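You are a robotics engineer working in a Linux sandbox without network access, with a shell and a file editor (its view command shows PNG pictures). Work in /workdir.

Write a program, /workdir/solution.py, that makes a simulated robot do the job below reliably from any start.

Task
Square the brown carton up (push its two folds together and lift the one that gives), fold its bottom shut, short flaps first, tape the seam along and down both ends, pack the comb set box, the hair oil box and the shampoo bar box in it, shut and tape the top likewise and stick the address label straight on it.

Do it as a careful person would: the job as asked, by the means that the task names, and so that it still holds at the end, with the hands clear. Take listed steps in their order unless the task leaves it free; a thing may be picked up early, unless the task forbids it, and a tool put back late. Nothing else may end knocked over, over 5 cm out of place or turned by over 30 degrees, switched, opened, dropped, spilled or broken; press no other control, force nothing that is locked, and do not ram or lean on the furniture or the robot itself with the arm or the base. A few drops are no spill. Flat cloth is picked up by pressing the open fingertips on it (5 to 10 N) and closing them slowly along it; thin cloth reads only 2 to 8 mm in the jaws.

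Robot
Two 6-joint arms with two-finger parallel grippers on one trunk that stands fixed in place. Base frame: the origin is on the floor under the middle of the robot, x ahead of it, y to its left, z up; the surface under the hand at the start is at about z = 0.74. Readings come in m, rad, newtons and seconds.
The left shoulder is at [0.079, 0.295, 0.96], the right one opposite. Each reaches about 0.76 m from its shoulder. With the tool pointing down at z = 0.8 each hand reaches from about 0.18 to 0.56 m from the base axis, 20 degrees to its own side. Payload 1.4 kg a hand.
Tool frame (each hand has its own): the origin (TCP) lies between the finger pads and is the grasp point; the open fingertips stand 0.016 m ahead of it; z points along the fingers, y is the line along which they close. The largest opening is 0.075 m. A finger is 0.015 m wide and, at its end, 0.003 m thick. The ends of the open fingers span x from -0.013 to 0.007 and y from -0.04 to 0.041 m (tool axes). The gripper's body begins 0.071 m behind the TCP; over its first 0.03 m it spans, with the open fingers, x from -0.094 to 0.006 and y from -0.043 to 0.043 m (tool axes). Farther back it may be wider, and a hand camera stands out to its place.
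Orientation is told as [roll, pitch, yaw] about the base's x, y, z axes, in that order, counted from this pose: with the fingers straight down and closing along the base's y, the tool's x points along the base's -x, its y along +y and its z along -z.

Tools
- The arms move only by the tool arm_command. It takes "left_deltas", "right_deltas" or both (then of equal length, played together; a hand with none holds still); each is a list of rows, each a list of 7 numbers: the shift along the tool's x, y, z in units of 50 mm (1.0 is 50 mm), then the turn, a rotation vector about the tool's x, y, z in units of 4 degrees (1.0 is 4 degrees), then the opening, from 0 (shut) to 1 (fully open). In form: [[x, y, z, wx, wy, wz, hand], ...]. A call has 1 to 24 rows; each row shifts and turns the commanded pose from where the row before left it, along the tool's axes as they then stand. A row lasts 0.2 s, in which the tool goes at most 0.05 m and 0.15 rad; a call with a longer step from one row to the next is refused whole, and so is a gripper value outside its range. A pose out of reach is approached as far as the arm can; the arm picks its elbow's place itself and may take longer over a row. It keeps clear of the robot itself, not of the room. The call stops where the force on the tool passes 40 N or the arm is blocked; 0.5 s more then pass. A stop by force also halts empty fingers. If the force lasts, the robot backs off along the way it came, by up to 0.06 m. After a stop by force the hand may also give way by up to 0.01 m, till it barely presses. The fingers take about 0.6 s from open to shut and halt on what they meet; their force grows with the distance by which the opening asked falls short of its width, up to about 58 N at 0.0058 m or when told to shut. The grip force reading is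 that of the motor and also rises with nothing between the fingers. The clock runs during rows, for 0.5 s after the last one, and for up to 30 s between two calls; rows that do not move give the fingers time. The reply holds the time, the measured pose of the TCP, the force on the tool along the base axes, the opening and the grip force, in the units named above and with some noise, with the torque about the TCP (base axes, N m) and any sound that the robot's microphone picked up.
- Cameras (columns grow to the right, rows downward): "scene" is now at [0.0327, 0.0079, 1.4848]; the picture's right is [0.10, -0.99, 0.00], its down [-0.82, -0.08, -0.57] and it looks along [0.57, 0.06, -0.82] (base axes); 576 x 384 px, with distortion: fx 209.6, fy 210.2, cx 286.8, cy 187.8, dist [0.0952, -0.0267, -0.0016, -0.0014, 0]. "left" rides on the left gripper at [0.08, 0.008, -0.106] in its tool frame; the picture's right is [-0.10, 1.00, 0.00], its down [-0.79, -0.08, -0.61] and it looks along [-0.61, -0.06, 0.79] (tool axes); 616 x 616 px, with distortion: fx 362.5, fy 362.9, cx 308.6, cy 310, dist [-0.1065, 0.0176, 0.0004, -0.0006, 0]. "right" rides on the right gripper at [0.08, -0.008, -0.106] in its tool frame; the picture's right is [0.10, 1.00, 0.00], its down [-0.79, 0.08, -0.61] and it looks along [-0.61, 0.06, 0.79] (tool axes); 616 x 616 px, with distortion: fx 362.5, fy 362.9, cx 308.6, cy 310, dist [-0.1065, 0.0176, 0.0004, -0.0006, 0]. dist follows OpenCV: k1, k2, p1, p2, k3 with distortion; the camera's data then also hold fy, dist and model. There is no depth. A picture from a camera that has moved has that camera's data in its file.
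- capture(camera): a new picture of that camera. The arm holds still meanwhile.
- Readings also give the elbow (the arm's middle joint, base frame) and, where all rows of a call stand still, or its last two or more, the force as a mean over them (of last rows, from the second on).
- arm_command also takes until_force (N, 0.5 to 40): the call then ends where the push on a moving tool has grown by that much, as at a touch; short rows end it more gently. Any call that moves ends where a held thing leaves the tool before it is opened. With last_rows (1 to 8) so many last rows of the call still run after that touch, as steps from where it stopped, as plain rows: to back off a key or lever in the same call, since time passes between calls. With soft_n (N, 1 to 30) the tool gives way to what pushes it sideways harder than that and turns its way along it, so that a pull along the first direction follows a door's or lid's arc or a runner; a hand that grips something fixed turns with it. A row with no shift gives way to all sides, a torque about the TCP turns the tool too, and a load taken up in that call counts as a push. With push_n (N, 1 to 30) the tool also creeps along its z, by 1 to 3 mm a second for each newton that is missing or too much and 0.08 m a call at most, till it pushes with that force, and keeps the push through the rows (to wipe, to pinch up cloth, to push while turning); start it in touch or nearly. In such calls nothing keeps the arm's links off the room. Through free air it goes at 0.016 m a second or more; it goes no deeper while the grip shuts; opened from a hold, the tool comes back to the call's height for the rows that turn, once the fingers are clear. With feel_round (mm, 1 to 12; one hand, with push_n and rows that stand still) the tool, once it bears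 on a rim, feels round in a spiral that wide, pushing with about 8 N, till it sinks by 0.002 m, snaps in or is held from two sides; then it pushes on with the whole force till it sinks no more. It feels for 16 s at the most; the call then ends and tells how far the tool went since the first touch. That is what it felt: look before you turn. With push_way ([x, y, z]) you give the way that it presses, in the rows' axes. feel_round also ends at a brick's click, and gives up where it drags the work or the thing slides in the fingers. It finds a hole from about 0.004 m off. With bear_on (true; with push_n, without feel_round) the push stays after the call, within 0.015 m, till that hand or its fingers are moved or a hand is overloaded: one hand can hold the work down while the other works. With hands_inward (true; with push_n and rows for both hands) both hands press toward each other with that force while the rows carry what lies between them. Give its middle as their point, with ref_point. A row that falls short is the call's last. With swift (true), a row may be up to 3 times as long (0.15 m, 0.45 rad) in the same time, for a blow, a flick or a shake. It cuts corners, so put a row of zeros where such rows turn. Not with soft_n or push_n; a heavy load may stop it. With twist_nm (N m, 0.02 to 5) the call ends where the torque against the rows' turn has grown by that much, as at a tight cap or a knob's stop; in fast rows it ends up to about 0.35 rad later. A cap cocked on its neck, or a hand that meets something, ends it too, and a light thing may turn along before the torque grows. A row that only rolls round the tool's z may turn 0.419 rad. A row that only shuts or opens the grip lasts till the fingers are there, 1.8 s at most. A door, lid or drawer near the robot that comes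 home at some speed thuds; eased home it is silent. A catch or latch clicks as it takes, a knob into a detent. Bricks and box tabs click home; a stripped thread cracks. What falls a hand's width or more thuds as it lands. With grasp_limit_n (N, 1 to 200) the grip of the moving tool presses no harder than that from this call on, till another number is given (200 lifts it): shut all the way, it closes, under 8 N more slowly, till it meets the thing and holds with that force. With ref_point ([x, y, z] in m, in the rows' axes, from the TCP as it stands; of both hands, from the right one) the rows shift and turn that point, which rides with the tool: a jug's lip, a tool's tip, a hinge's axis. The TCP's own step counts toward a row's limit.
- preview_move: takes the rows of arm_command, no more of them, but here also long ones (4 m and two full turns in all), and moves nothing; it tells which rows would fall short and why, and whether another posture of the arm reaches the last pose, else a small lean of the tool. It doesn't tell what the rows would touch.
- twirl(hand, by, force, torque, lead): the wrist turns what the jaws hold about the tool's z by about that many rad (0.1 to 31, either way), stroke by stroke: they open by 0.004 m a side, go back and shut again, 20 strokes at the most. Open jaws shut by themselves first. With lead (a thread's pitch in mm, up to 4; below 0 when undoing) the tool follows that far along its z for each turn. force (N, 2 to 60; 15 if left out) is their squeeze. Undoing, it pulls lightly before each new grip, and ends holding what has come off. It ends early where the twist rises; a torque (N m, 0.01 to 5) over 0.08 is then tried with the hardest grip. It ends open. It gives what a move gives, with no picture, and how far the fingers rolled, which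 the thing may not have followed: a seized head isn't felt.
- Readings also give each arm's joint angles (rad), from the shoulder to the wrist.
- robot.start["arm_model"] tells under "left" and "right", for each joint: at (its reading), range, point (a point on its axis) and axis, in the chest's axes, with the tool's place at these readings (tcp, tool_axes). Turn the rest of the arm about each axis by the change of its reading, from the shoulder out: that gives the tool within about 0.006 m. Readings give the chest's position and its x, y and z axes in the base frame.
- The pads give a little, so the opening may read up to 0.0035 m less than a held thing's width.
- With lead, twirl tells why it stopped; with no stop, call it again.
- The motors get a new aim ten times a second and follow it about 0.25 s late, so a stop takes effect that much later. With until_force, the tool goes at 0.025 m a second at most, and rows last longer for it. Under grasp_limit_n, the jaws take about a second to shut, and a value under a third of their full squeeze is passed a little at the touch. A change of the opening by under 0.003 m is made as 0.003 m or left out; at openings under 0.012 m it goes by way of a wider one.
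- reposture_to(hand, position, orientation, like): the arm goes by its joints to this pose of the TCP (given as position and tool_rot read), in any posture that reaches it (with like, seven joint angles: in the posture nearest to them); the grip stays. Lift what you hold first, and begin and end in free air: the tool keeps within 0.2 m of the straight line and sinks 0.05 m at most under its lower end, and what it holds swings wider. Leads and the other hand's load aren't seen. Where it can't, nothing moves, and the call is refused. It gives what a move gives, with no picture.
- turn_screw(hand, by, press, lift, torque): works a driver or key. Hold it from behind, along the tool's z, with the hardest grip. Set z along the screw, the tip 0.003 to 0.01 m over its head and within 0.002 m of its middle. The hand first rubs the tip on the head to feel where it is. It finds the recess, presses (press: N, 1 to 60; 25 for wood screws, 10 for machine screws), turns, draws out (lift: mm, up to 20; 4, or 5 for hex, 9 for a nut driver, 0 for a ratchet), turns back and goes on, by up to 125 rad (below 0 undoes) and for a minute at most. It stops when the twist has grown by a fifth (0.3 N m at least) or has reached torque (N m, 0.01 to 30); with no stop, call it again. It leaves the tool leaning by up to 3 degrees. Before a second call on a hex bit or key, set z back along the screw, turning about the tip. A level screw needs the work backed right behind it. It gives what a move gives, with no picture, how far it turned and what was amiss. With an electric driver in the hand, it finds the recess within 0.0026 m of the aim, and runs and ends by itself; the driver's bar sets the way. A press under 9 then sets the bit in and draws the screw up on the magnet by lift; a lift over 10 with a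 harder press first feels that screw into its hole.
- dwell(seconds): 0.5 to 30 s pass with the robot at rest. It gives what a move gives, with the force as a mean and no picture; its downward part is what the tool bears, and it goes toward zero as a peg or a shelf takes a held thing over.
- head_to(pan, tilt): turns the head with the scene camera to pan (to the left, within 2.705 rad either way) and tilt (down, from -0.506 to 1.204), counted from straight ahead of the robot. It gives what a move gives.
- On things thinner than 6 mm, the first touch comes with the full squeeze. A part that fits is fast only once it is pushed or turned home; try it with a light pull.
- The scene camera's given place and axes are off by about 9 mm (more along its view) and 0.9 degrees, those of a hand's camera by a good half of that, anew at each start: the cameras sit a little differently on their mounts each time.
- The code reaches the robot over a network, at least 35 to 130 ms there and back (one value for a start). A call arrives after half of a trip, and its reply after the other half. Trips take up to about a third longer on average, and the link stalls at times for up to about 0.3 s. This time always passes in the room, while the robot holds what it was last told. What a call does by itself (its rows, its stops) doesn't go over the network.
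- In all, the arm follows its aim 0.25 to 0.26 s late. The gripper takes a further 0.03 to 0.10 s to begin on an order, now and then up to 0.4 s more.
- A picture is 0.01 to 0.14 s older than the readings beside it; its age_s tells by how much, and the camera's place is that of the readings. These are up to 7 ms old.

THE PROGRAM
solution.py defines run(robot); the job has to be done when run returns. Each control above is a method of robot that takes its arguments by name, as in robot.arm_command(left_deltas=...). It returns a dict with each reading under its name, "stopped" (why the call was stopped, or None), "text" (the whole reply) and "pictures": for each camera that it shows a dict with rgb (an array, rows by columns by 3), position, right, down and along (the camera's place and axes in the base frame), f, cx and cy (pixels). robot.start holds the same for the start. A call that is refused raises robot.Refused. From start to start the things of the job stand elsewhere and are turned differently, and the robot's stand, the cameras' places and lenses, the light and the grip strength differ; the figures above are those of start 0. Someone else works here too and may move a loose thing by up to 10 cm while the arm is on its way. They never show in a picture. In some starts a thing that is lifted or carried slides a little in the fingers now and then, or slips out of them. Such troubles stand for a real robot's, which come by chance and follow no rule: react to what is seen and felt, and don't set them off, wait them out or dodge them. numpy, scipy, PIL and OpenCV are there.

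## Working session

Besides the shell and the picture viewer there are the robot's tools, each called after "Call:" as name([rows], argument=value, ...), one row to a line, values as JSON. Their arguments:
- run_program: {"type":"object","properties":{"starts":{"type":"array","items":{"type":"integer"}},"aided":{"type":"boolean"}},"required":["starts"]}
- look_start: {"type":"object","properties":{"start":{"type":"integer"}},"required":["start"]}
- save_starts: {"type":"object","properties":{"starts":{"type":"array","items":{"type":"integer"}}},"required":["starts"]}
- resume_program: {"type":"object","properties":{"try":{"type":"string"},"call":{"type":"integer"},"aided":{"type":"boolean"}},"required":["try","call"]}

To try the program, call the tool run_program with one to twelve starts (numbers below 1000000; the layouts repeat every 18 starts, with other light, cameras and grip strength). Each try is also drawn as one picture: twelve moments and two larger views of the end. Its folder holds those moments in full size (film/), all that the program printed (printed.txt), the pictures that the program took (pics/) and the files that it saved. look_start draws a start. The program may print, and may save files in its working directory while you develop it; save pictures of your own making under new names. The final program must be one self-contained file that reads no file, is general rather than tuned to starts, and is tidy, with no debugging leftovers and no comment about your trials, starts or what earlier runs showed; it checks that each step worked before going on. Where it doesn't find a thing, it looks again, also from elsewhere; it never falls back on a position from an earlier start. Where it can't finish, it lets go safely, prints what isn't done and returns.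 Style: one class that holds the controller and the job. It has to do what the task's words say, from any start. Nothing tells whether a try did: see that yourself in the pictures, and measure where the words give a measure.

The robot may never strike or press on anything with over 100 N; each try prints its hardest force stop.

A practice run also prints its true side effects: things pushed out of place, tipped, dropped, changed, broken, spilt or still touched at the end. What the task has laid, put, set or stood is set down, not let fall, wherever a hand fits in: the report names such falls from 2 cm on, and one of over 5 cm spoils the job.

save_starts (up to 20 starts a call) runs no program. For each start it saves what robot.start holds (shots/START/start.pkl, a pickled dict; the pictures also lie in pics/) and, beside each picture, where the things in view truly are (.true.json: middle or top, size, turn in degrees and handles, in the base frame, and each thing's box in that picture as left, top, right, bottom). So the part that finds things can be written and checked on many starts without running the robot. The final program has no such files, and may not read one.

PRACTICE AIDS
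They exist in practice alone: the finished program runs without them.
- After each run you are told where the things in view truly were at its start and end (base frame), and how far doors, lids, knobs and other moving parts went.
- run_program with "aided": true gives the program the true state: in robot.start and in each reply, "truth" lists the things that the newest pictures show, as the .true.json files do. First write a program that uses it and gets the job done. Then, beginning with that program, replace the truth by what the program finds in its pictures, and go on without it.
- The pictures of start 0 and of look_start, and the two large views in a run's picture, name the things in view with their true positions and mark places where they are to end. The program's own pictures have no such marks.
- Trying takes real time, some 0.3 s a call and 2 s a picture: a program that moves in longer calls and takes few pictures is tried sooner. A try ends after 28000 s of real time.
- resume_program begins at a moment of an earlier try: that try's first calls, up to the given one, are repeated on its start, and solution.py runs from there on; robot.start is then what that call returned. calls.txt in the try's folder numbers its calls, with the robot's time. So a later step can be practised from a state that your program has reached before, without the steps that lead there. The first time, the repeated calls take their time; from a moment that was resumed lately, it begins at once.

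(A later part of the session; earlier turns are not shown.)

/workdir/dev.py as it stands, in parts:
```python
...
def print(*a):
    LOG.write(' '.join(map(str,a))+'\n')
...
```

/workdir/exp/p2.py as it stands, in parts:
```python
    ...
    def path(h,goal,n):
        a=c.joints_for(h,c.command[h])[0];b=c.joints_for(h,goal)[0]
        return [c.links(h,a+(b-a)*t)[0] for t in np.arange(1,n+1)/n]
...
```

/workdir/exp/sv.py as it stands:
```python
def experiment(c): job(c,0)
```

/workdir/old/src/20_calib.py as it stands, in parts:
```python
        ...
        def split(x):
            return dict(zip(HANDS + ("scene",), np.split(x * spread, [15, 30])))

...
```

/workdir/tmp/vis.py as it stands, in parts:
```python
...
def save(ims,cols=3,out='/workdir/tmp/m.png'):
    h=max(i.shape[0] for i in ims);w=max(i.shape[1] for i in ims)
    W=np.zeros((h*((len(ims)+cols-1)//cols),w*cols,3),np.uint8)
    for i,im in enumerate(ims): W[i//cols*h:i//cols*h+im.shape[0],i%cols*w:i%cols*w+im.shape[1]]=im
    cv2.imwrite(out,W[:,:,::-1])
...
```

```bash
cd /workdir && grep -H TAPE runs/078*/log.txt | cut -c10-140; cat > tmp/tp.py <<'EOF'
import sys,re,glob,os
from PIL import Image, ImageDraw
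ims=[]
for run in sys.argv[2:]:
    d='/workdir/runs/'+run
    pics=sorted([p for p in glob.glob(d+'/pics/*.png') if '/000_' not in p],key=lambda p:int(os.path.basename(p).split('_')[0]))
    for m in re.finditer(r'TAPE #(\d+) p(\d+)',open(d+'/log.txt').read()):
        n=int(m[2]); p=pics[n-5] if sys.argv[1]=='l' else pics[n-1]
        im=Image.open(p).convert('RGB').crop((110,240,510,560) if sys.argv[1]=='l' else (0,200,400,520)).resize((320,256)); ImageDraw.Draw(im).text((3,3),run+' '+os.path.basename(p),fill='yellow'); ims.append(im)
W=6;out=Image.new('RGB',(320*W,256*((len(ims)+W-1)//W)))
for i,im in enumerate(ims): out.paste(im,(i%W*320,i//W*256))
out.save('/workdir/tmp/m.png')
EOF
python3 tmp/tp.py l $(ls runs | grep 078_)
```

```text
start30/log.txt:  TAPE #396 p110 True 26 29 26 80 69 64 85 78 78 81 78 82 81 79 76 77 72 74
start30/log.txt:  TAPE #921 p230 False -2 -3 -2 3 1 -1 -1 -1 -3 -0 15 -1 0 18 18 10 8 5
start30/log.txt:  TAPE #1009 p247 True 47 44 34 38 24 37 81 82 76 83 85 86 85 85 84 80 77 76
start32/log.txt:  TAPE #402 p110 True 37 31 33 74 75 61 83 80 81 77 82 79 78 78 76 76 78 72
start32/log.txt:  TAPE #867 p211 True 43 40 36 35 33 42 82 83 80 81 82 83 83 80 79 76 76 78
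start33/log.txt:  TAPE #423 p116 True 42 40 40 80 75 61 87 86 87 93 82 81 85 85 76 76 74 79
start33/log.txt:  TAPE #894 p223 True 30 26 26 39 38 43 89 86 81 82 81 85 83 84 83 82 78 80
start34/log.txt:  TAPE #459 p122 True 29 23 23 74 79 46 85 80 81 79 82 78 74 80 74 77 75 76
start34/log.txt:  TAPE #929 p223 True 31 29 30 39 30 34 79 82 84 81 80 82 80 80 77 84 75 79
start36/log.txt:  TAPE #412 p116 True 34 30 33 74 70 64 81 78 80 77 80 84 79 77 74 73 73 70
start36/log.txt:  TAPE #888 p223 True 15 24 24 43 42 33 80 80 87 88 84 84 83 81 75 74 74 76
start37/log.txt:  TAPE #411 p116 True 19 22 15 67 64 54 84 87 84 81 80 85 82 83 75 73 76 80
start37/log.txt:  TAPE #880 p223 True 44 40 30 46 41 50 85 78 83 85 91 90 85 84 79 87 84 79
start38/log.txt:  TAPE #418 p116 True 32 29 33 91 63 63 81 80 83 80 79 84 81 78 75 81 78 75
start38/log.txt:  TAPE #891 p223 True 46 38 37 43 39 36 82 82 89 89 89 88 89 86 85 82 80 77
start39/log.txt:  TAPE #396 p110 True . 20 26 92 91 74 81 74 84 74 75 80 74 78 72 69 65 68
start39/log.txt:  TAPE #908 p227 True 45 29 39 28 36 37 73 78 85 80 83 77 83 74 79 73 71 73
start41/log.txt:  TAPE #400 p110 False 9 19 17 62 60 54 78 84 82 77 77 76 79 73 70 71 74 71
start41/log.txt:  TAPE #496 p127 True 24 14 17 61 59 46 79 79 80 82 82 77 81 74 76 74 68 70
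start41/log.txt:  TAPE #963 p228 True 28 13 28 30 37 41 76 78 83 82 77 84 76 75 74 75 76 76
start42/log.txt:  TAPE #416 p110 True 28 26 28 84 79 69 79 74 80 76 77 76 75 73 75 67 69 72
start42/log.txt:  TAPE #900 p217 True 29 30 31 35 29 30 79 80 81 83 81 85 83 83 79 77 73 74
start44/log.txt:  TAPE #420 p116 True . . . 85 77 64 84 81 84 76 75 82 81 75 77 71 63 72
start44/log.txt:  TAPE #927 p229 True 21 21 14 47 40 45 75 77 77 77 83 76 76 76 74 77 74 72
start49/log.txt:  TAPE #461 p125 False 24 27 14 33 3 -2 92 87 83 82 84 84 85 85 79 81 80 77
start49/log.txt:  TAPE #550 p142 True 22 19 14 82 75 65 94 92 89 89 82 87 85 83 85 80 80 81
start49/log.txt:  TAPE #1080 p272 True 20 21 15 57 50 47 88 83 86 98 91 94 82 83 95 86 79 80
```

View /workdir/tmp/m.png

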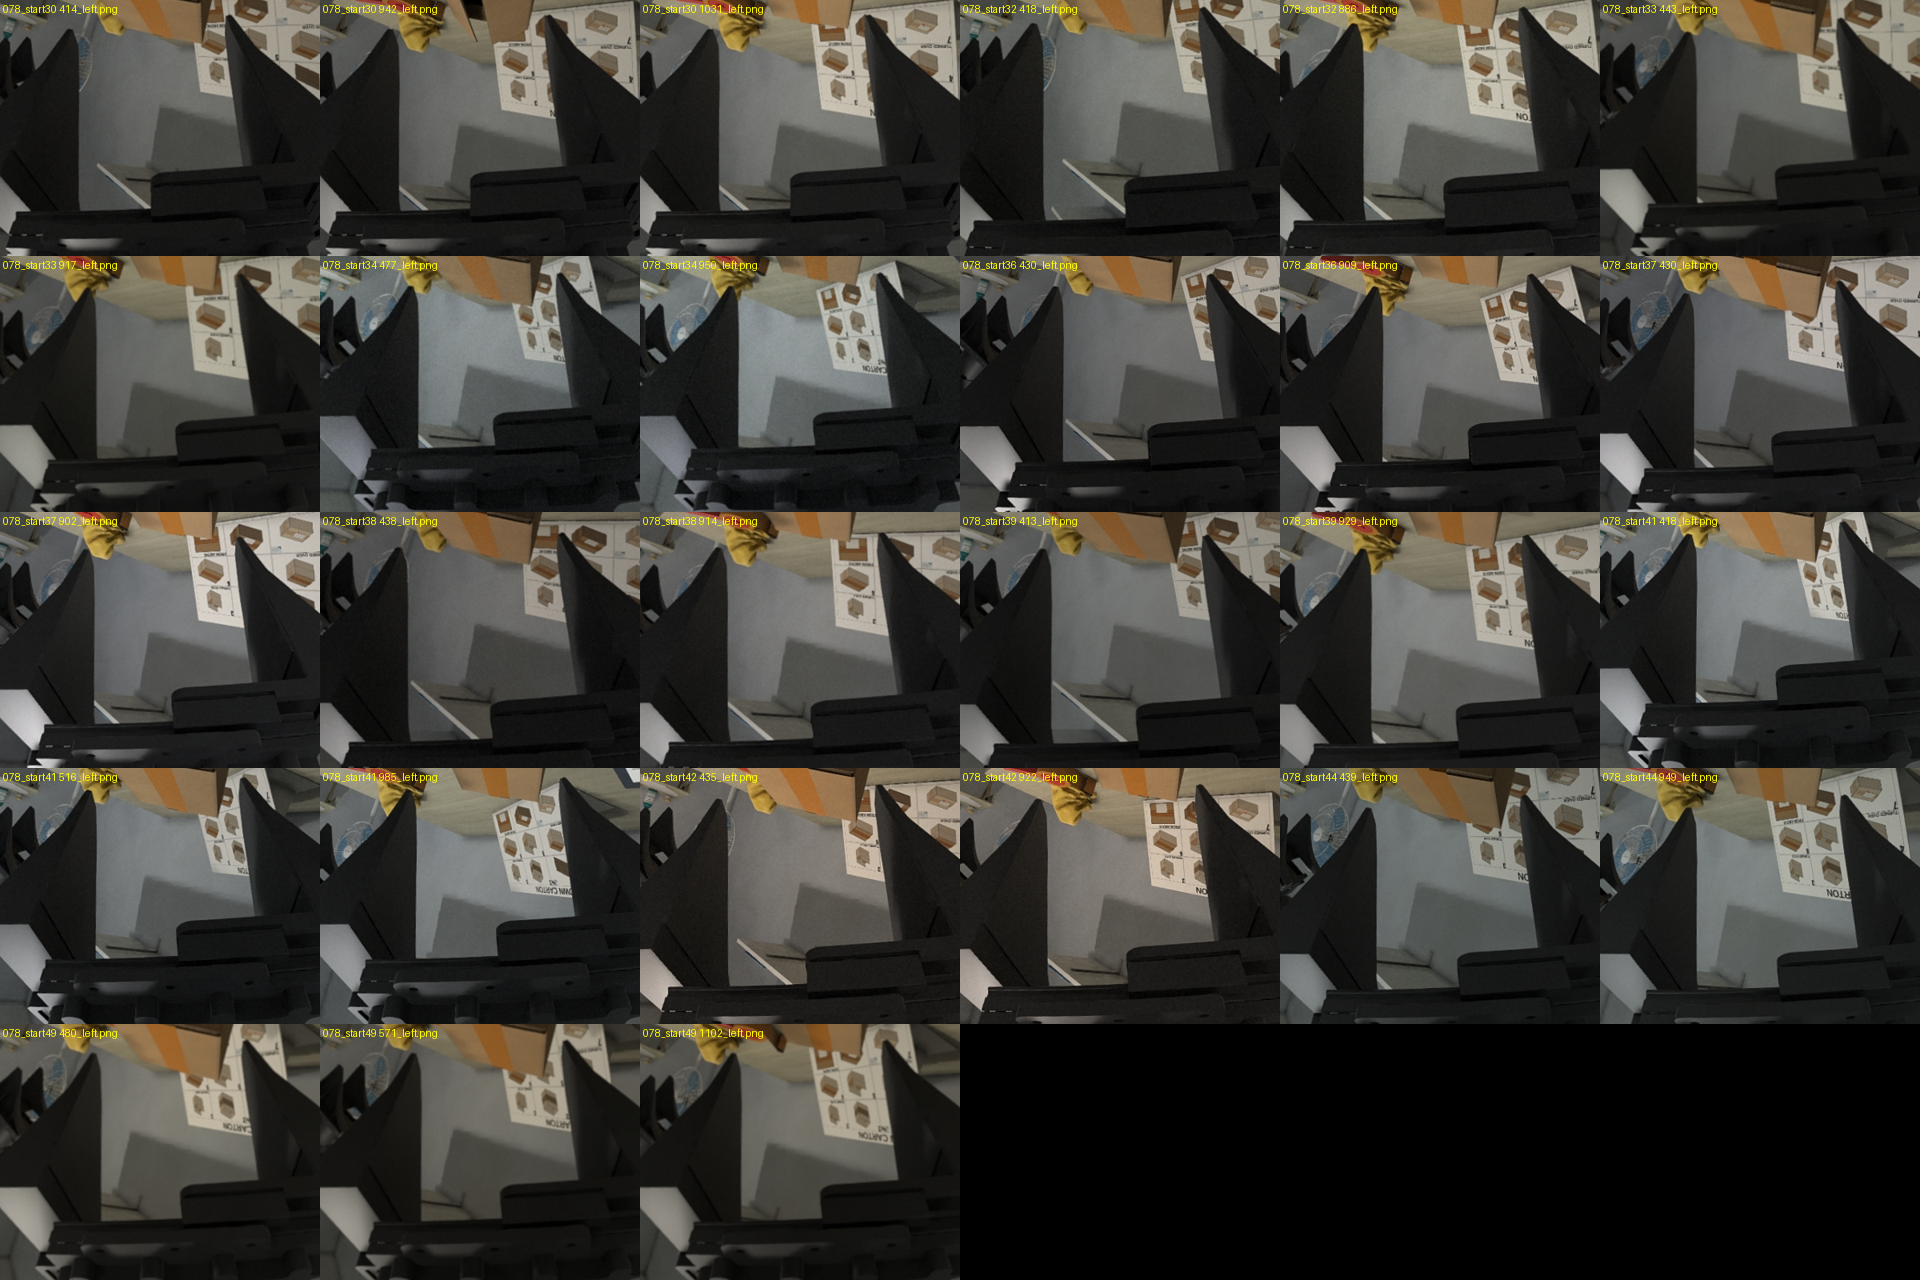

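```bash
cd /workdir && sed -i "s/convert('RGB').crop((110,240,510,560) if sys.argv\[1\]=='l' else (0,200,400,520)).resize((320,256))/convert('RGB').rotate(180).crop((190,300,440,500) if sys.argv[1]=='l' else (0,200,400,520)).resize((250,200))/; s/W=6/W=7/; s/320\*W,256/250*W,200/; s/i%W\*320,i\/\/W\*256/i%W*250,i\/\/W*200/" tmp/tp.py && python3 tmp/tp.py l $(ls runs | grep 078_)
```

```text
(no output)
```

View /workdir/tmp/m.png

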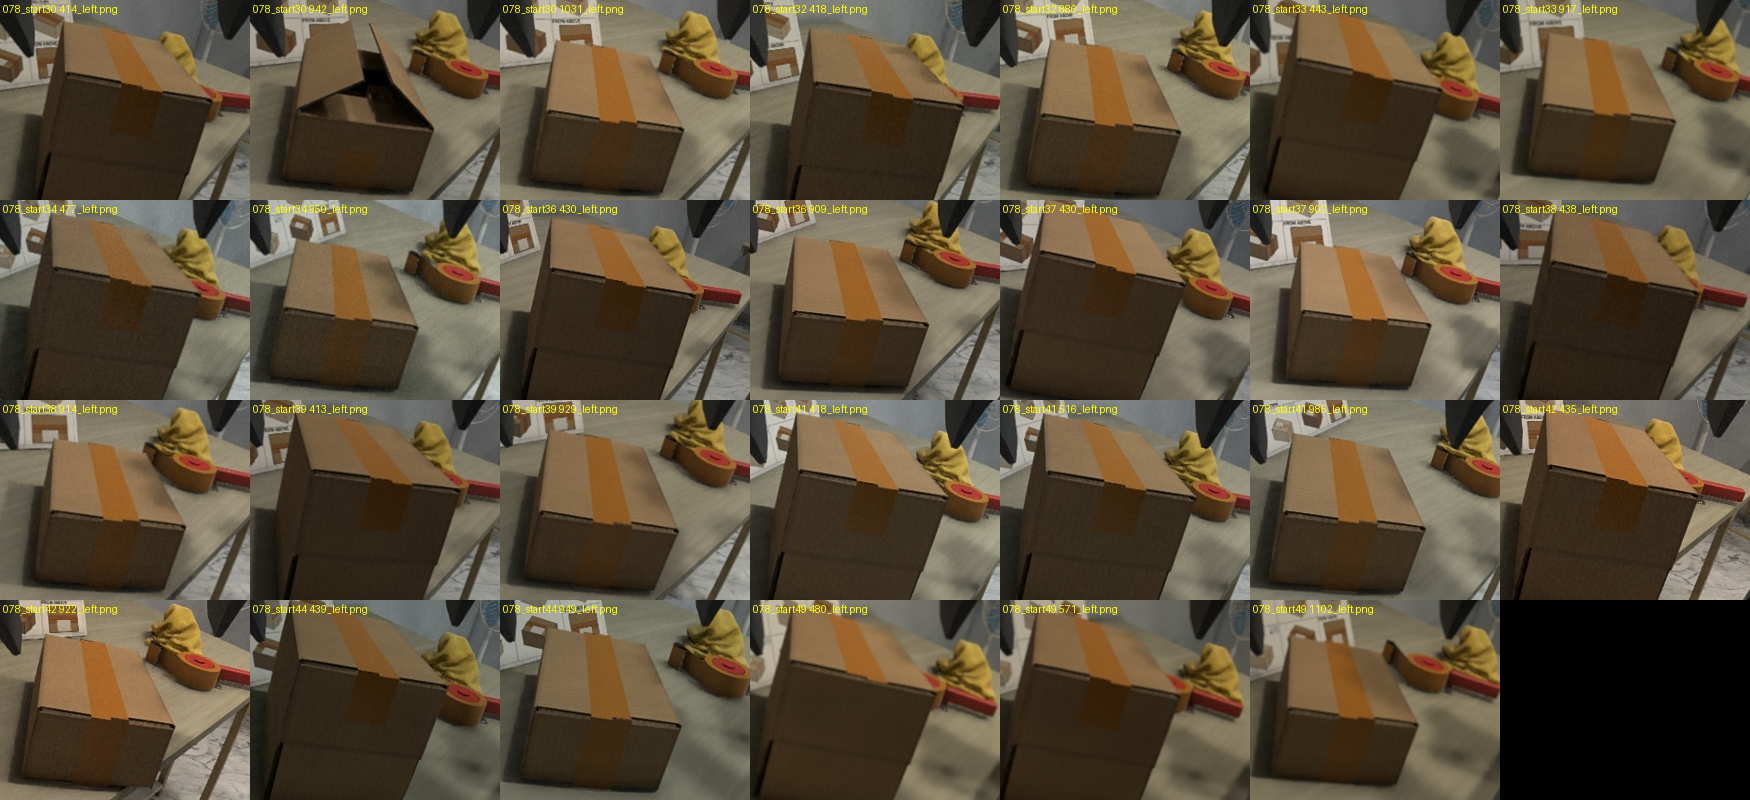

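```bash
cd /workdir && for s in 49 44; do echo == $s; grep -n "tape_seam" runs/078_start$s/log.txt | head -$([ $s = 49 ] && echo 75 || echo 38) | cut -d: -f2- | cut -c5-130 | grep -v "left miss\|^ *\.#[0-9]* tape_seam+[0-9]* l miss [^r]*$" ; done; grep -h "heard" runs/078*/log.txt | awk '{$1="";print}' | sort | uniq -c | sort -rn | head -20
```

```text
== 49
#391 tape_seam 0.21 midway=-0.045 slope=89 arms=0.2@lead+1
   .#405 tape_seam+23 r miss [-1.  2.  0.] F [ 2.  1. -2.] w 22
   .#406 tape_seam+24 r miss [-3.  2. -3.] F [-1. -0.  2.] w 22
   .#411 tape_seam+26 r miss [-1.  2. -2.] F [-1. -1.  2.] w 22
   .#412 tape_seam+27 l miss [-2.  4.  2.] F [  4.  -5. -15.] w 59 r miss [-9.  8. -1.] F [-5.  3.  2.] w 22
 ~#413 tape_seam+28 heard: rip
   .#413 tape_seam+28 r miss [-9.  7. -4.] F [-5.  3.  2.] w 22
   .#414 tape_seam+30 l miss [-5.  3.  2.] F [  2.  -2. -16.] w 59 r miss [-4.  2.  0.] F [-1.  0.  1.] w 22
   .#415 tape_seam+31 r miss [1. 1. 1.] F [ 0. -0.  0.] w 22
   .#425 tape_seam+39 l miss [-2.  1. -1.] F [ -3.   2. -13.] w 0 r miss [-0.  2.  0.] F [ 5. -4. -0.] w 22
 ~#427 tape_seam+43 heard: snap
   .#427 tape_seam+43 r miss [ 0.  1. -0.] F [ 4. -3. -2.] w 22
   .#428 tape_seam+46 l miss [-1.  1. -1.] F [ -0.  -0. -13.] w 0 r miss [-1.  4. -1.] F [-2. -1.  2.] w 22
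   .#429 tape_seam+47 r miss [-1.  2.  2.] F [-2. -0.  1.] w 22
   .#432 tape_seam+50 r miss [-0.  1.  1.] F [-2. -1.  2.] w 22
#482 tape_seam 0.01 midway=-0.045 slope=89 
   .#496 tape_seam+23 r miss [-2.  2. -2.] F [0. 0. 0.] w 22
   .#497 tape_seam+24 r miss [-0. -1. -1.] F [0. 0. 1.] w 22
   .#499 tape_seam+26 r miss [2. 0. 1.] F [-0. -0.  1.] w 22
   .#500 tape_seam+27 l miss [-16.  13.   2.] F [  7.  -6. -19.] w 60 r miss [-7.  8. -1.] F [-5.  3.  1.] w 22
 ~#501 tape_seam+28 heard: rip
   .#501 tape_seam+28 r miss [-8.  7. -4.] F [-5.  3.  2.] w 22
   .#502 tape_seam+30 l miss [-18.  12.   2.] F [  4.  -3. -19.] w 60 r miss [-3.  2.  0.] F [-1. -0.  1.] w 22
   .#503 tape_seam+31 r miss [2. 2. 4.] F [ 0. -0. -0.] w 22
 ~#513 tape_seam+39 heard: rip
   .#513 tape_seam+39 l miss [-3.  0. -1.] F [ -2.   2. -13.] w 0 r miss [-1.  1. -1.] F [ 6. -4. -1.] w 22
   .#515 tape_seam+43 r miss [-0.  0.  0.] F [ 4. -3. -1.] w 22
 ~#516 tape_seam+43 heard: snap
   .#516 tape_seam+43 r miss [ 1. -0.  3.] F [ 4. -2. -2.] w 22
   .#517 tape_seam+46 l miss [-2. -0. -1.] F [  0.   0. -13.] w 0 r miss [-2.  5. -0.] F [-1. -1.  1.] w 22
   .#518 tape_seam+47 r miss [-1.  4.  2.] F [-1. -1.  1.] w 22
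   .#521 tape_seam+50 r miss [-1.  7. -1.] F [-2. -1.  1.] w 22
#1015 tape_seam 0.12 midway=-0.045 slope=89 
   .#1026 tape_seam+23 r miss [-2.  3. -2.] F [0. 0. 0.] w 22
   .#1027 tape_seam+24 r miss [-5.  3.  1.] F [ 1.  1. -0.] w 22
   .#1029 tape_seam+26 r miss [-1.  2.  1.] F [-0. -0.  1.] w 22
 ~#1030 tape_seam+27 heard: rip
   .#1030 tape_seam+27 l miss [-2.  4.  2.] F [  5.  -5. -16.] w 59 r miss [-8.  9.  0.] F [-5.  4.  1.] w 22
 ~#1031 tape_seam+28 heard: snap, rip
   .#1031 tape_seam+28 r miss [-8.  8. -1.] F [-5.  3.  2.] w 22
   .#1032 tape_seam+30 l miss [-4.  3.  1.] F [  2.  -2. -16.] w 59 r miss [-4.  4.  0.] F [-1. -0.  1.] w 22
   .#1033 tape_seam+31 r miss [1. 1. 1.] F [-0. -0.  1.] w 22
 ~#1043 tape_seam+39 heard: rip
   .#1043 tape_seam+39 l miss [-2.  1. -2.] F [ -2.   2. -12.] w 0 r miss [-2.  1. -3.] F [ 7. -4. -1.] w 22
 ~#1045 tape_seam+43 heard: rip
   .#1045 tape_seam+43 r miss [-2. -1.  0.] F [ 5. -2. -1.] w 22
 ~#1046 tape_seam+43 heard: snap
   .#1046 tape_seam+43 r miss [-1. -1.  3.] F [ 6. -2. -3.] w 22
   .#1047 tape_seam+46 l miss [-1.  1. -2.] F [  0.  -0. -13.] w 0 r miss [-2.  4.  0.] F [-1. -1.  1.] w 22
   .#1048 tape_seam+47 r miss [-2.  4.  2.] F [-0. -0.  0.] w 22
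   .#1051 tape_seam+50 r miss [-0.  4.  0.] F [-3. -1.  2.] w 22
== 44
#352 tape_seam 0.00 midway=-0.045 slope=89 
   .#365 tape_seam+23 r miss [-1.  2. -1.] F [-0. -0.  1.] w 22
   .#366 tape_seam+24 r miss [-6. -2. -3.] F [ 1.  1. -0.] w 22
   .#369 tape_seam+26 r miss [-3.  0. -2.] F [ 0.  0. -0.] w 22
   .#370 tape_seam+27 l miss [-2.  2.  3.] F [  5.  -4. -16.] w 60 r miss [-10.   5.  -3.] F [-5.  3.  0.] w 22
 ~#371 tape_seam+28 heard: rip
   .#371 tape_seam+28 r miss [-10.   4.  -8.] F [-6.  3.  1.] w 22
   .#372 tape_seam+30 l miss [-4.  2.  3.] F [  2.  -1. -16.] w 60 r miss [-5.  0. -3.] F [-1. -0.  1.] w 22
   .#373 tape_seam+31 r miss [-1. -0. -1.] F [ 0. -0. -0.] w 22
 ~#383 tape_seam+39 heard: rip
   .#383 tape_seam+39 l miss [-3. -0.  0.] F [ -2.   2. -13.] w 0 r miss [-1. -3. -2.] F [ 7. -3. -1.] w 22
 ~#385 tape_seam+43 heard: snap
   .#385 tape_seam+43 r miss [ 1. -2. -1.] F [ 4. -2. -2.] w 22
   .#386 tape_seam+46 l miss [-2. -1.  0.] F [  0.   0. -13.] w 0 r miss [-2.  5. -1.] F [-1. -1. -0.] w 22
   .#387 tape_seam+47 r miss [-3.  2.  0.] F [ 0. -0. -0.] w 22
   .#390 tape_seam+50 r miss [-3.  3. -3.] F [-0. -1. -0.] w 22
#858 tape_seam 2.25 midway=-0.045 slope=89 arms=2.2@lead+1
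   .#871 tape_seam+23 r miss [-2. -0.  1.] F [ 2.  1. -3.] w 22
   .#872 tape_seam+24 r miss [-5.  1. -2.] F [ 2.  1. -2.] w 22
   .#877 tape_seam+26 r miss [-3. -0. -0.] F [ 1.  1. -2.] w 22
 ~#878 tape_seam+27 heard: rip
   .#878 tape_seam+27 l miss [-2.  2.  2.] F [  5.  -5. -17.] w 60 r miss [-8.  6.  0.] F [-4.  4. -1.] w 22
 ~#879 tape_seam+28 heard: snap, rip, rip
   .#879 tape_seam+28 r miss [-7.  7. -2.] F [-5.  3.  0.] w 22
   .#880 tape_seam+30 l miss [-4.  2.  2.] F [  2.  -2. -17.] w 60 r miss [-3.  1.  1.] F [-1.  0. -0.] w 22
   .#881 tape_seam+31 r miss [-0.  2.  2.] F [ 0. -0. -0.] w 22
     89  lead+1 heard: rip
     32  lead+1 heard: rip, rip
     25  tape_seam+43 heard: snap
     25  tape_seam+39 heard: rip
     20  lead+1 heard: rip, rip, rip
     13  tape_seam+28 heard: rip
     12  tape_seam+27 heard: rip
     12  lead+1 heard: rip, snap, rip
      8  tape_seam+28 heard: snap, rip
      5  tape_seam+43 heard: rip
      3  tape_seam+28 heard: snap, rip, rip
      2  tape_seam+31 heard: rip
      1  tape_seam+43 heard: rip, snap
      1  tape_seam+34 heard: rip
      1  tape_seam+28 heard: rip, snap, rip
      1  tape_seam+28 heard: rip, rip
```

```bash
cd /workdir && grep -E "#(41[5-9]|42[0-7]|50[3-9]|51[0-6]) " runs/078_start49/log.txt | cut -c5-130; for f in runs/078*/log.txt; do echo $f; grep -E "heard|DO .*tape_seam" $f | awk '/DO/{printf "\n  "; next} {sub(/heard:/,""); $1=""; gsub(/tape_seam/,""); gsub(/lead\+1/,"L"); printf "%s |", $0} END{print ""}'; done | grep -v '^$' | cut -c1-200
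```

```text
   .#415 tape_seam+31 r miss [1. 1. 1.] F [ 0. -0.  0.] w 22
 ~#416 lead+1 heard: rip
   .#416 lead+1 r miss [-3.  0. -0.] F [ 1.  0. -6.] w 22
 ~#417 lead+1 heard: rip
   .#417 lead+1 r miss [-3.  3.  0.] F [-1.  1. -6.] w 22
 ~#418 lead+1 heard: rip
   .#418 lead+1 r miss [-1.  2.  1.] F [-1.  1. -6.] w 22
   .#419 tape_seam+34 l miss [-0.  2. -2.] F [-0.  0.  1.] w 0
   .#420 tape_seam+35 l miss [0. 0. 4.] F [-0. -0. -1.] w 0
   .#421 tape_seam+36 l miss [ 0.  1. -1.] F [ -0.  -0. -12.] w 0
 ~#422 lead+1 heard: rip, rip, rip
   .#422 lead+1 r miss [-3.  1. -2.] F [-0.  1. -6.] w 22
 ~#423 lead+1 heard: rip, rip
   .#423 lead+1 r miss [-3.  2. -1.] F [-1.  1. -4.] w 22
   .#424 lead+1 r miss [-1.  7. -0.] F [ 1. -0.  0.] w 22
   .#425 tape_seam+39 l miss [-2.  1. -1.] F [ -3.   2. -13.] w 0 r miss [-0.  2.  0.] F [ 5. -4. -0.] w 22
   .#426 lead+1 r miss [-1.  2.  0.] F [ 5. -4. -0.] w 22
 ~#427 tape_seam+43 heard: snap
   .#427 tape_seam+43 r miss [ 0.  1. -0.] F [ 4. -3. -2.] w 22
   .#503 tape_seam+31 r miss [2. 2. 4.] F [ 0. -0. -0.] w 22
 ~#504 lead+1 heard: rip
   .#504 lead+1 r miss [-3. -0. -0.] F [ 1.  0. -7.] w 22
 ~#505 lead+1 heard: rip
   .#505 lead+1 r miss [-3.  3. -0.] F [-1.  1. -6.] w 22
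 ~#506 lead+1 heard: rip
   .#506 lead+1 r miss [-3.  2.  1.] F [-0.  1. -6.] w 22
   .#507 tape_seam+34 l miss [-0.  1. -1.] F [-0.  0.  1.] w 0
   .#508 tape_seam+35 l miss [-0.  0.  4.] F [-0.  0. -0.] w 0
   .#509 tape_seam+36 l miss [-0.  1. -1.] F [ -0.   0. -12.] w 0
 ~#510 lead+1 heard: rip, rip, rip
   .#510 lead+1 r miss [-2.  2. -2.] F [-0.  1. -6.] w 22
 ~#511 lead+1 heard: rip, rip
   .#511 lead+1 r miss [-2.  2. -2.] F [-2.  1. -5.] w 22
   .#512 lead+1 r miss [-2.  5.  1.] F [1. 0. 0.] w 22
 ~#513 tape_seam+39 heard: rip
   .#513 tape_seam+39 l miss [-3.  0. -1.] F [ -2.   2. -13.] w 0 r miss [-1.  1. -1.] F [ 6. -4. -1.] w 22
 ~#514 lead+1 heard: rip
   .#514 lead+1 r miss [-1.  1.  1.] F [ 5. -4. -0.] w 22
   .#515 tape_seam+43 r miss [-0.  0.  0.] F [ 4. -3. -1.] w 22
 ~#516 tape_seam+43 heard: snap
   .#516 tape_seam+43 r miss [ 1. -0.  3.] F [ 4. -2. -2.] w 22
runs/078_start30/log.txt
   +28 rip | L rip | L rip | +34 rip | L rip, rip | L rip, rip | +39 rip | L rip | +43 snap |
  
   +27 rip | +28 snap, rip | L rip | L rip | L rip | L rip, rip, rip | L rip, rip | +39 rip | L rip, snap, rip | +43 snap |
runs/078_start32/log.txt
   +28 rip | L rip | L rip | L rip | L rip, rip | L rip, rip | L rip | +39 rip | L rip | +43 snap |
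   +27 rip | +28 snap, rip, rip | L rip | L rip | L rip | L rip, rip | L rip, rip, rip | +39 rip | L rip, snap, rip | +43 snap |
runs/078_start33/log.txt
   +28 rip | L rip | L rip | L rip | L rip, rip, rip | L rip, rip | +39 rip | L rip | +43 snap |
   +27 rip | +28 snap, rip | L rip | L rip | L rip | L rip, rip, rip | L rip, rip | +39 rip | L rip, snap, rip | +43 rip | +43 snap |
runs/078_start34/log.txt
   +28 rip | L rip | L rip | L rip | L rip, rip, rip | L rip, rip | +39 rip | L rip | +43 snap |
   +27 rip | +28 rip, snap, rip | L rip | L rip | L rip | L rip, rip | L rip, rip | +39 rip | L rip, snap, rip | +43 snap |
runs/078_start36/log.txt
   +28 rip | L rip | L rip | L rip | L rip, rip, rip | L rip, rip | +39 rip | L rip | +43 snap |
   +27 rip | +28 snap, rip | L rip | L rip | L rip | L rip, rip, rip | L rip, rip | +39 rip | L rip, snap, rip | +43 snap |
runs/078_start37/log.txt
   +28 rip | L rip | L rip | L rip | L rip, rip, rip | L rip, rip | +39 rip | L rip | +43 snap |
   +27 rip | +28 snap, rip | L rip | L rip | L rip | L rip, rip, rip | L rip, rip | +39 rip | L rip, snap, rip | +43 snap |
runs/078_start38/log.txt
   +28 rip | +31 rip | L rip | L rip | L rip, rip, rip | L rip, rip | +39 rip | L rip | +43 snap |
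   +27 rip | +28 snap, rip | L rip | L rip | L rip | L rip, rip | L rip, rip | +39 rip | L rip, snap, rip | +43 rip | +43 snap |
runs/078_start39/log.txt
   +28 rip | L rip | L rip | L rip | L rip, rip, rip | L rip, rip | +39 rip | L rip | +43 snap |
   +27 rip | +28 snap, rip | +31 rip | L rip | L rip | L rip, rip | L rip, rip | +39 rip | L rip, snap, rip | +43 rip, snap |
runs/078_start41/log.txt
   +28 rip | L rip | L rip | L rip | L rip, rip, rip | L rip, rip | +39 rip | L rip | +43 snap |
   +28 rip | L rip | L rip | L rip | L rip, rip, rip | L rip, rip | +39 rip | L rip | +43 snap |
   +27 rip | +28 snap, rip | L rip | L rip | L rip | L rip, rip, rip | L rip, rip | +39 rip | L rip, snap, rip | +43 snap |
runs/078_start42/log.txt
   +28 rip, rip | L rip | L rip | L rip | L rip, rip, rip | L rip, rip | +39 rip | L rip | +43 snap |
   +27 rip | +28 snap, rip, rip | L rip | L rip | L rip | L rip, rip, rip | L rip, rip | +39 rip | L rip, snap, rip | +43 rip | +43 snap |
runs/078_start44/log.txt
   +28 rip | L rip | L rip | L rip | L rip, rip, rip | L rip, rip | +39 rip | L rip | +43 snap |
   +27 rip | +28 snap, rip, rip | L rip | L rip | L rip | L rip, rip, rip | L rip, rip | +39 rip | L rip, snap, rip | +43 rip | +43 snap |
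runs/078_start49/log.txt
   +28 rip | L rip | L rip | L rip | L rip, rip, rip | L rip, rip | +43 snap |
   +28 rip | L rip | L rip | L rip | L rip, rip, rip | L rip, rip | +39 rip | L rip | +43 snap |
   +27 rip | +28 snap, rip | L rip | L rip | L rip | L rip, rip | L rip, rip | +39 rip | L rip, snap, rip | +43 rip | +43 snap |
```

```bash
cd /workdir && for s in 43 46; do python3 - <<EOF
import glob,os
ps=sorted(glob.glob('runs/080_start$s/pics/*.png'),key=lambda p:int(os.path.basename(p).split('_')[0]))
n=[(int(os.path.basename(p).split('_')[0]),os.path.basename(p).split('_')[1][0]) for p in ps]
print($s,[a for i,(a,c) in enumerate(n) if c=='l' and i+1<len(n) and n[i+1][0]!=a+1])
print(' '.join(str(a) for a,c in n if c=='s' and a>430))
EOF
done; grep -h PACKED runs/078*/log.txt | awk '{printf "%s %s; ", $3,$NF}'
```

```text
43 [0, 529, 554, 638, 688]
431 446 463 469 482 488 493 526 537 542 551 562 568 581 586 596 601 633 646 652 658 671 676 685 696 711 716 741 746 764 770 783 809 814 821 847 853 867 873 879 895 945 949 964 969 996 1002 1007 1032 1046 1052
46 [0, 61, 696, 743, 791]
433 482 486 501 513 519 524 540 590 594 609 626 632 647 653 658 693 704 710 725 730 740 751 756 788 799 814 819 840 845 870 876 889 910 915 922 945 951 966 972 977 994 1046 1050 1065 1070 1086 1140 1144 1159 1164 1189 1195 1201 1224 1238 1244
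comb 0.0; comb 0.9; hair 1.61; shampoo 1.05; comb 0.78; hair 2.02; shampoo 1.07; comb 0.9; hair 1.39; shampoo 1.04; comb 0.77; hair 1.55; shampoo 1.08; comb 0.96; hair 1.42; shampoo 1.15; comb 0.93; hair 1.51; shampoo 1.09; comb 0.9; hair 1.64; shampoo 1.06; comb 0.92; hair 2.0; shampoo 0.01; shampoo 1.08; comb 0.92; hair 1.46; shampoo 1.01; comb 0.76; hair 1.83; shampoo 0.9; comb 0.93; hair 1.4; shampoo 1.1; hair 1.7; comb 0.0; comb 0.91; shampoo 0.03; shampoo 1.14; 
```

```bash
cd /workdir && python3 tmp/mont.py 4 450 runs/080_start43/pics/{554_left,568_scene,581_scene,596_scene,638_left}.png runs/080_start46/pics/{730_scene,740_scene,743_left}.png; sed -n 1,30p tmp/mont.py
```

```text
import sys,glob
from PIL import Image, ImageDraw
def mont(files,out='/workdir/tmp/m.png',cols=3,w=616,flip=True):
    ims=[]
    for f in files:
        im=Image.open(f).convert('RGB')
        if flip and ('_left' in f or '_right' in f): im=im.rotate(180)
        im=im.resize((w,int(w*im.size[1]/im.size[0])),Image.LANCZOS)
        ImageDraw.Draw(im).text((4,4),f.split('/')[-1],fill='yellow'); ims.append(im)
    rows=(len(ims)+cols-1)//cols
    hs=[max(i.size[1] for i in ims[r*cols:(r+1)*cols]) for r in range(rows)]
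    W=Image.new('RGB',(cols*w,sum(hs)))
    for i,im in enumerate(ims): W.paste(im,((i%cols)*w,sum(hs[:i//cols])))
    W.save(out)
if __name__=='__main__':
    mont(sys.argv[3:],cols=int(sys.argv[1]),w=int(sys.argv[2]))
```

View /workdir/tmp/m.png

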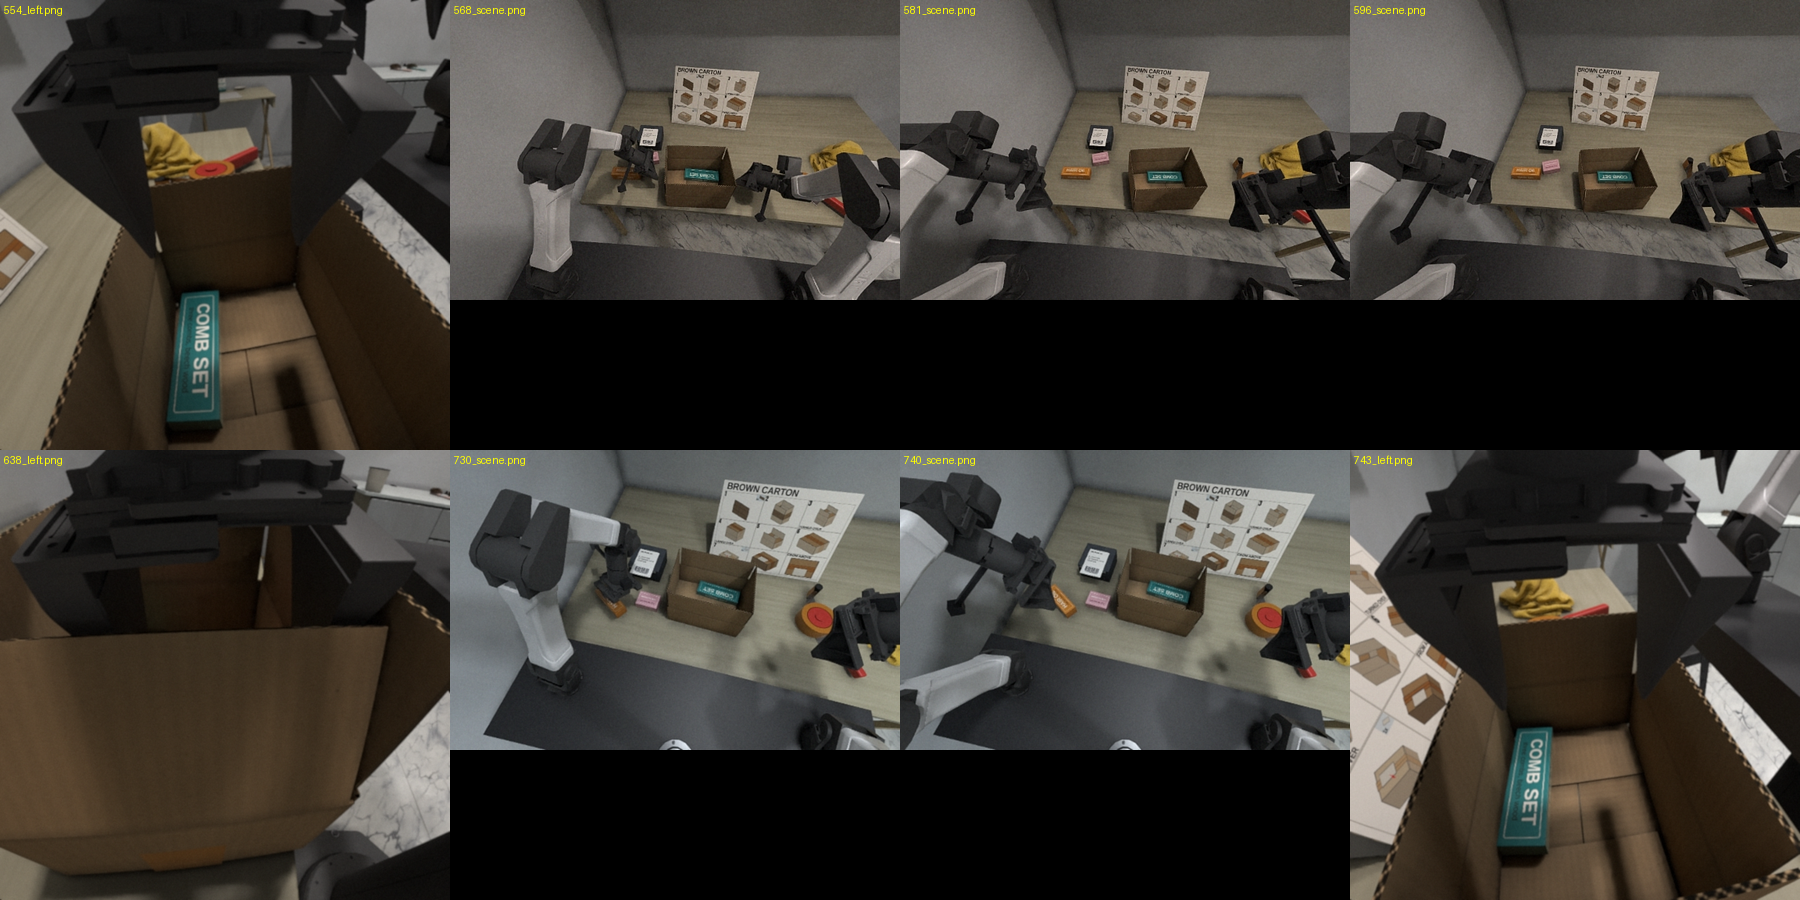

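```bash
cd /workdir && cat src/20_calib.py | sed -n 1,75p; cat tmp/ob.py; cat runs/080_start46/pics/743_left.json
```

```text
    # ------------------------------------------------------------------ cameras

    @staticmethod
    def given_frame(picture):
        u, _, v = np.linalg.svd(np.column_stack([picture["right"], picture["down"], picture["along"]]))
        return pose(picture["position"], u @ v)

    def looks(self, *cameras):
        """Views from these cameras, once the arms have come to rest."""
        self.call("dwell", seconds=0.6)
        return [self.as_view(c, self.call("capture", camera=c)["pictures"][c]) for c in cameras]

    def as_view(self, camera, picture):
        """A picture without its distortion, with the camera's place and the arms' postures."""
        lens = np.array([[picture["f"], 0, picture["cx"]], [0, picture.get("fy", picture["f"]), picture["cy"]], [0, 0, 1]])
        rgb = np.asarray(picture["rgb"], np.uint8)
        maps = cv2.initUndistortRectifyMap(lens, np.array(picture.get("dist", np.zeros(5)), float), None, lens,
                                           rgb.shape[1::-1], cv2.CV_32FC1)
        view = {"camera": camera, "lens": lens, "given": self.given_frame(picture),
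                "rgb": cv2.remap(rgb, *maps, cv2.INTER_CUBIC),
                "valid": cv2.remap(np.ones(rgb.shape[:2], np.uint8), *maps, cv2.INTER_NEAREST),
                "arms": {h: (self.joints_for(h, self.reading(h))[0], self.width(h)) for h in HANDS}}
        if camera in HANDS:
            view["q"] = self.joints_for(camera, view["given"] @ inverse(self.mount[camera]))[0]
        view["frame"] = self.camera_frame(view, self.errors)
        return view

    def camera_frame(self, view, errors):
        camera, error = view["camera"], errors[view["camera"]]
        base = self.true_pose(camera, view["q"], error) @ self.mount[camera] if camera in HANDS else view["given"]
        return base @ pose(error[-6:-3], cv2.Rodrigues(error[-3:])[0])

    @staticmethod
    def project(view, points, frame=None):
        """Pixels of points; those behind the camera come out far beside the picture."""
        local = apply(inverse(view["frame"] if frame is None else frame), points)
        return local[..., :2] / np.maximum(local[..., 2:], 1e-3) * np.diag(view["lens"])[:2] + view["lens"][:2, 2]

    @staticmethod
    def sight_lines(view, pixels):
        """Unit directions of pixels, in the camera's axes."""
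        lines = np.column_stack([(pixels - view["lens"][:2, 2]) / np.diag(view["lens"])[:2], np.ones(len(pixels))])
        return lines / np.linalg.norm(lines, axis=1, keepdims=True)

    # ------------------------------------------------------------------ self-calibration

    @staticmethod
    def split_errors(scaled):
        return dict(zip(CAMERAS, np.split(scaled * ERROR_SPREAD, [15, 30])))

    def error_prior(self, scaled):
        """Residuals that keep the errors likely, and the hands about where they are read."""
        drift = []
        for h in HANDS:
            usual = pose((0.38, 0.17 * SIDE[h], 0.85), down())
            drift.append(self.true_pose(h, self.joints_for(h, usual)[0], self.split_errors(scaled)[h])[:3, 3] - usual[:3, 3])
        return np.r_[scaled, np.ravel(drift) / 0.005]

    def adopt_errors(self, scaled, views):
        self.errors = self.split_errors(scaled)
        for view in views:
            view["frame"] = self.camera_frame(view, self.errors)
            view.pop("clear", None)
        for h in HANDS:
            self.aim[h] = self.true_pose(h, self.joints_for(h, self.command[h])[0] - self.drag[h])

    def tracks(self, views):
        """Features seen in three or more views: for each sighting its view, its feature and its sight line."""
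        sift, equalise, lines, codes = cv2.SIFT_create(900, contrastThreshold=0.015), cv2.createCLAHE(3, (6, 6)), [], []
        for view in views:
            zoom = 2 if view["camera"] == "scene" else 1
            grey = equalise.apply(cv2.cvtColor(view["rgb"], cv2.COLOR_RGB2GRAY))
            keys, code = sift.detectAndCompute(cv2.resize(grey, None, fx=zoom, fy=zoom, interpolation=cv2.INTER_CUBIC), None)
            lines.append(self.sight_lines(view, (np.array([k.pt for k in keys]) + 0.25) / zoom - 0.5))
# saved observations of a run: c,views,before = obs(run,call)
import sys;sys.path.insert(0,'/workdir/tmp')
from sv import *
import re
def obs(run,call):
    d=f'/workdir/runs/{run}';A,before,V0,last=pickle.load(open(f'{d}/obs_{call}.pkl','rb'));n=int(run.split('start')[1])
    class R_: start=pickle.load(open(f'/workdir/shots/{n%18}/start.pkl','rb'))
    c=CartonPacker(R_);m=pickle.load(open(sorted(glob.glob(d+'/mark_*.pkl'))[0],'rb'));c.mount=m['mount'];c.chest=m['chest'];c.__dict__.update(A)
    fs=sorted([f for f in glob.glob(d+'/pics/*.png') if '/000_' not in f],key=lambda f:int(f.split('/')[-1].split('_')[0]))
    V=[{**c.as_view(v['camera'],load(f)),**v} for v,f in zip(V0,fs[last-len(V0):last])]
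    return c,V,before
def seen(run,name='carton',kind='SEE'):
    return [(int(re.search(r'#(\d+)',l)[1]),l.strip()) for l in open(f'/workdir/runs/{run}/log.txt') if l.strip().startswith(kind) and f' {name} q' in l and 'q []' not in l]
def show(c,V,names=None,w=420,cols=3):
    ims=[cv2.resize(overlay(c,v,names),(w,w*v['rgb'].shape[0]//v['rgb'].shape[1]),interpolation=cv2.INTER_AREA) for v in V]
    ims=[np.pad(i,((0,w-len(i)),(0,0),(0,0))) for i in ims];ims+=[ims[0]*0]*(-len(ims)%cols)
    cv2.imwrite('/workdir/tmp/m.png',np.vstack([np.hstack(ims[i:i+cols]) for i in range(0,len(ims),cols)])[...,::-1])
def surveyed(run):
    d=f'/workdir/runs/{run}';n=int(run.split('start')[1])
    class R_: start=pickle.load(open(f'/workdir/shots/{n%18}/start.pkl','rb'))
    c=CartonPacker(R_);m=pickle.load(open(d+'/mark_0.pkl','rb'));c.__dict__.update({k:m[k] for k in('mount','chest','things','fixtures','errors','table_corner','table_colour')})
    fs=sorted([f for f in glob.glob(d+'/pics/*.png') if '/000_' not in f],key=lambda f:int(f.split('/')[-1].split('_')[0]))[:m['pic']];V=[]
    for f in fs:
        v=c.as_view(f.split('_')[-1][:-4],load(f));q=v.get('q',V and V[-1].get('q'));v['arms']={h:(q,.075) for h in HANDS};V.append(v)
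    return c,V
{"position": [0.4245, 0.1118, 1.0456], "right": [0.9775, -0.1847, 0.1014], "down": [-0.1888, -0.555, 0.8102], "along": [-0.0934, -0.8111, -0.5773], "f": 362.5, "cx": 308.6, "cy": 310.0, "fy": 362.9, "dist": [-0.1065, 0.0176, 0.0004, -0.0006, 0], "model": "radial", "age_s": 0.025}
```

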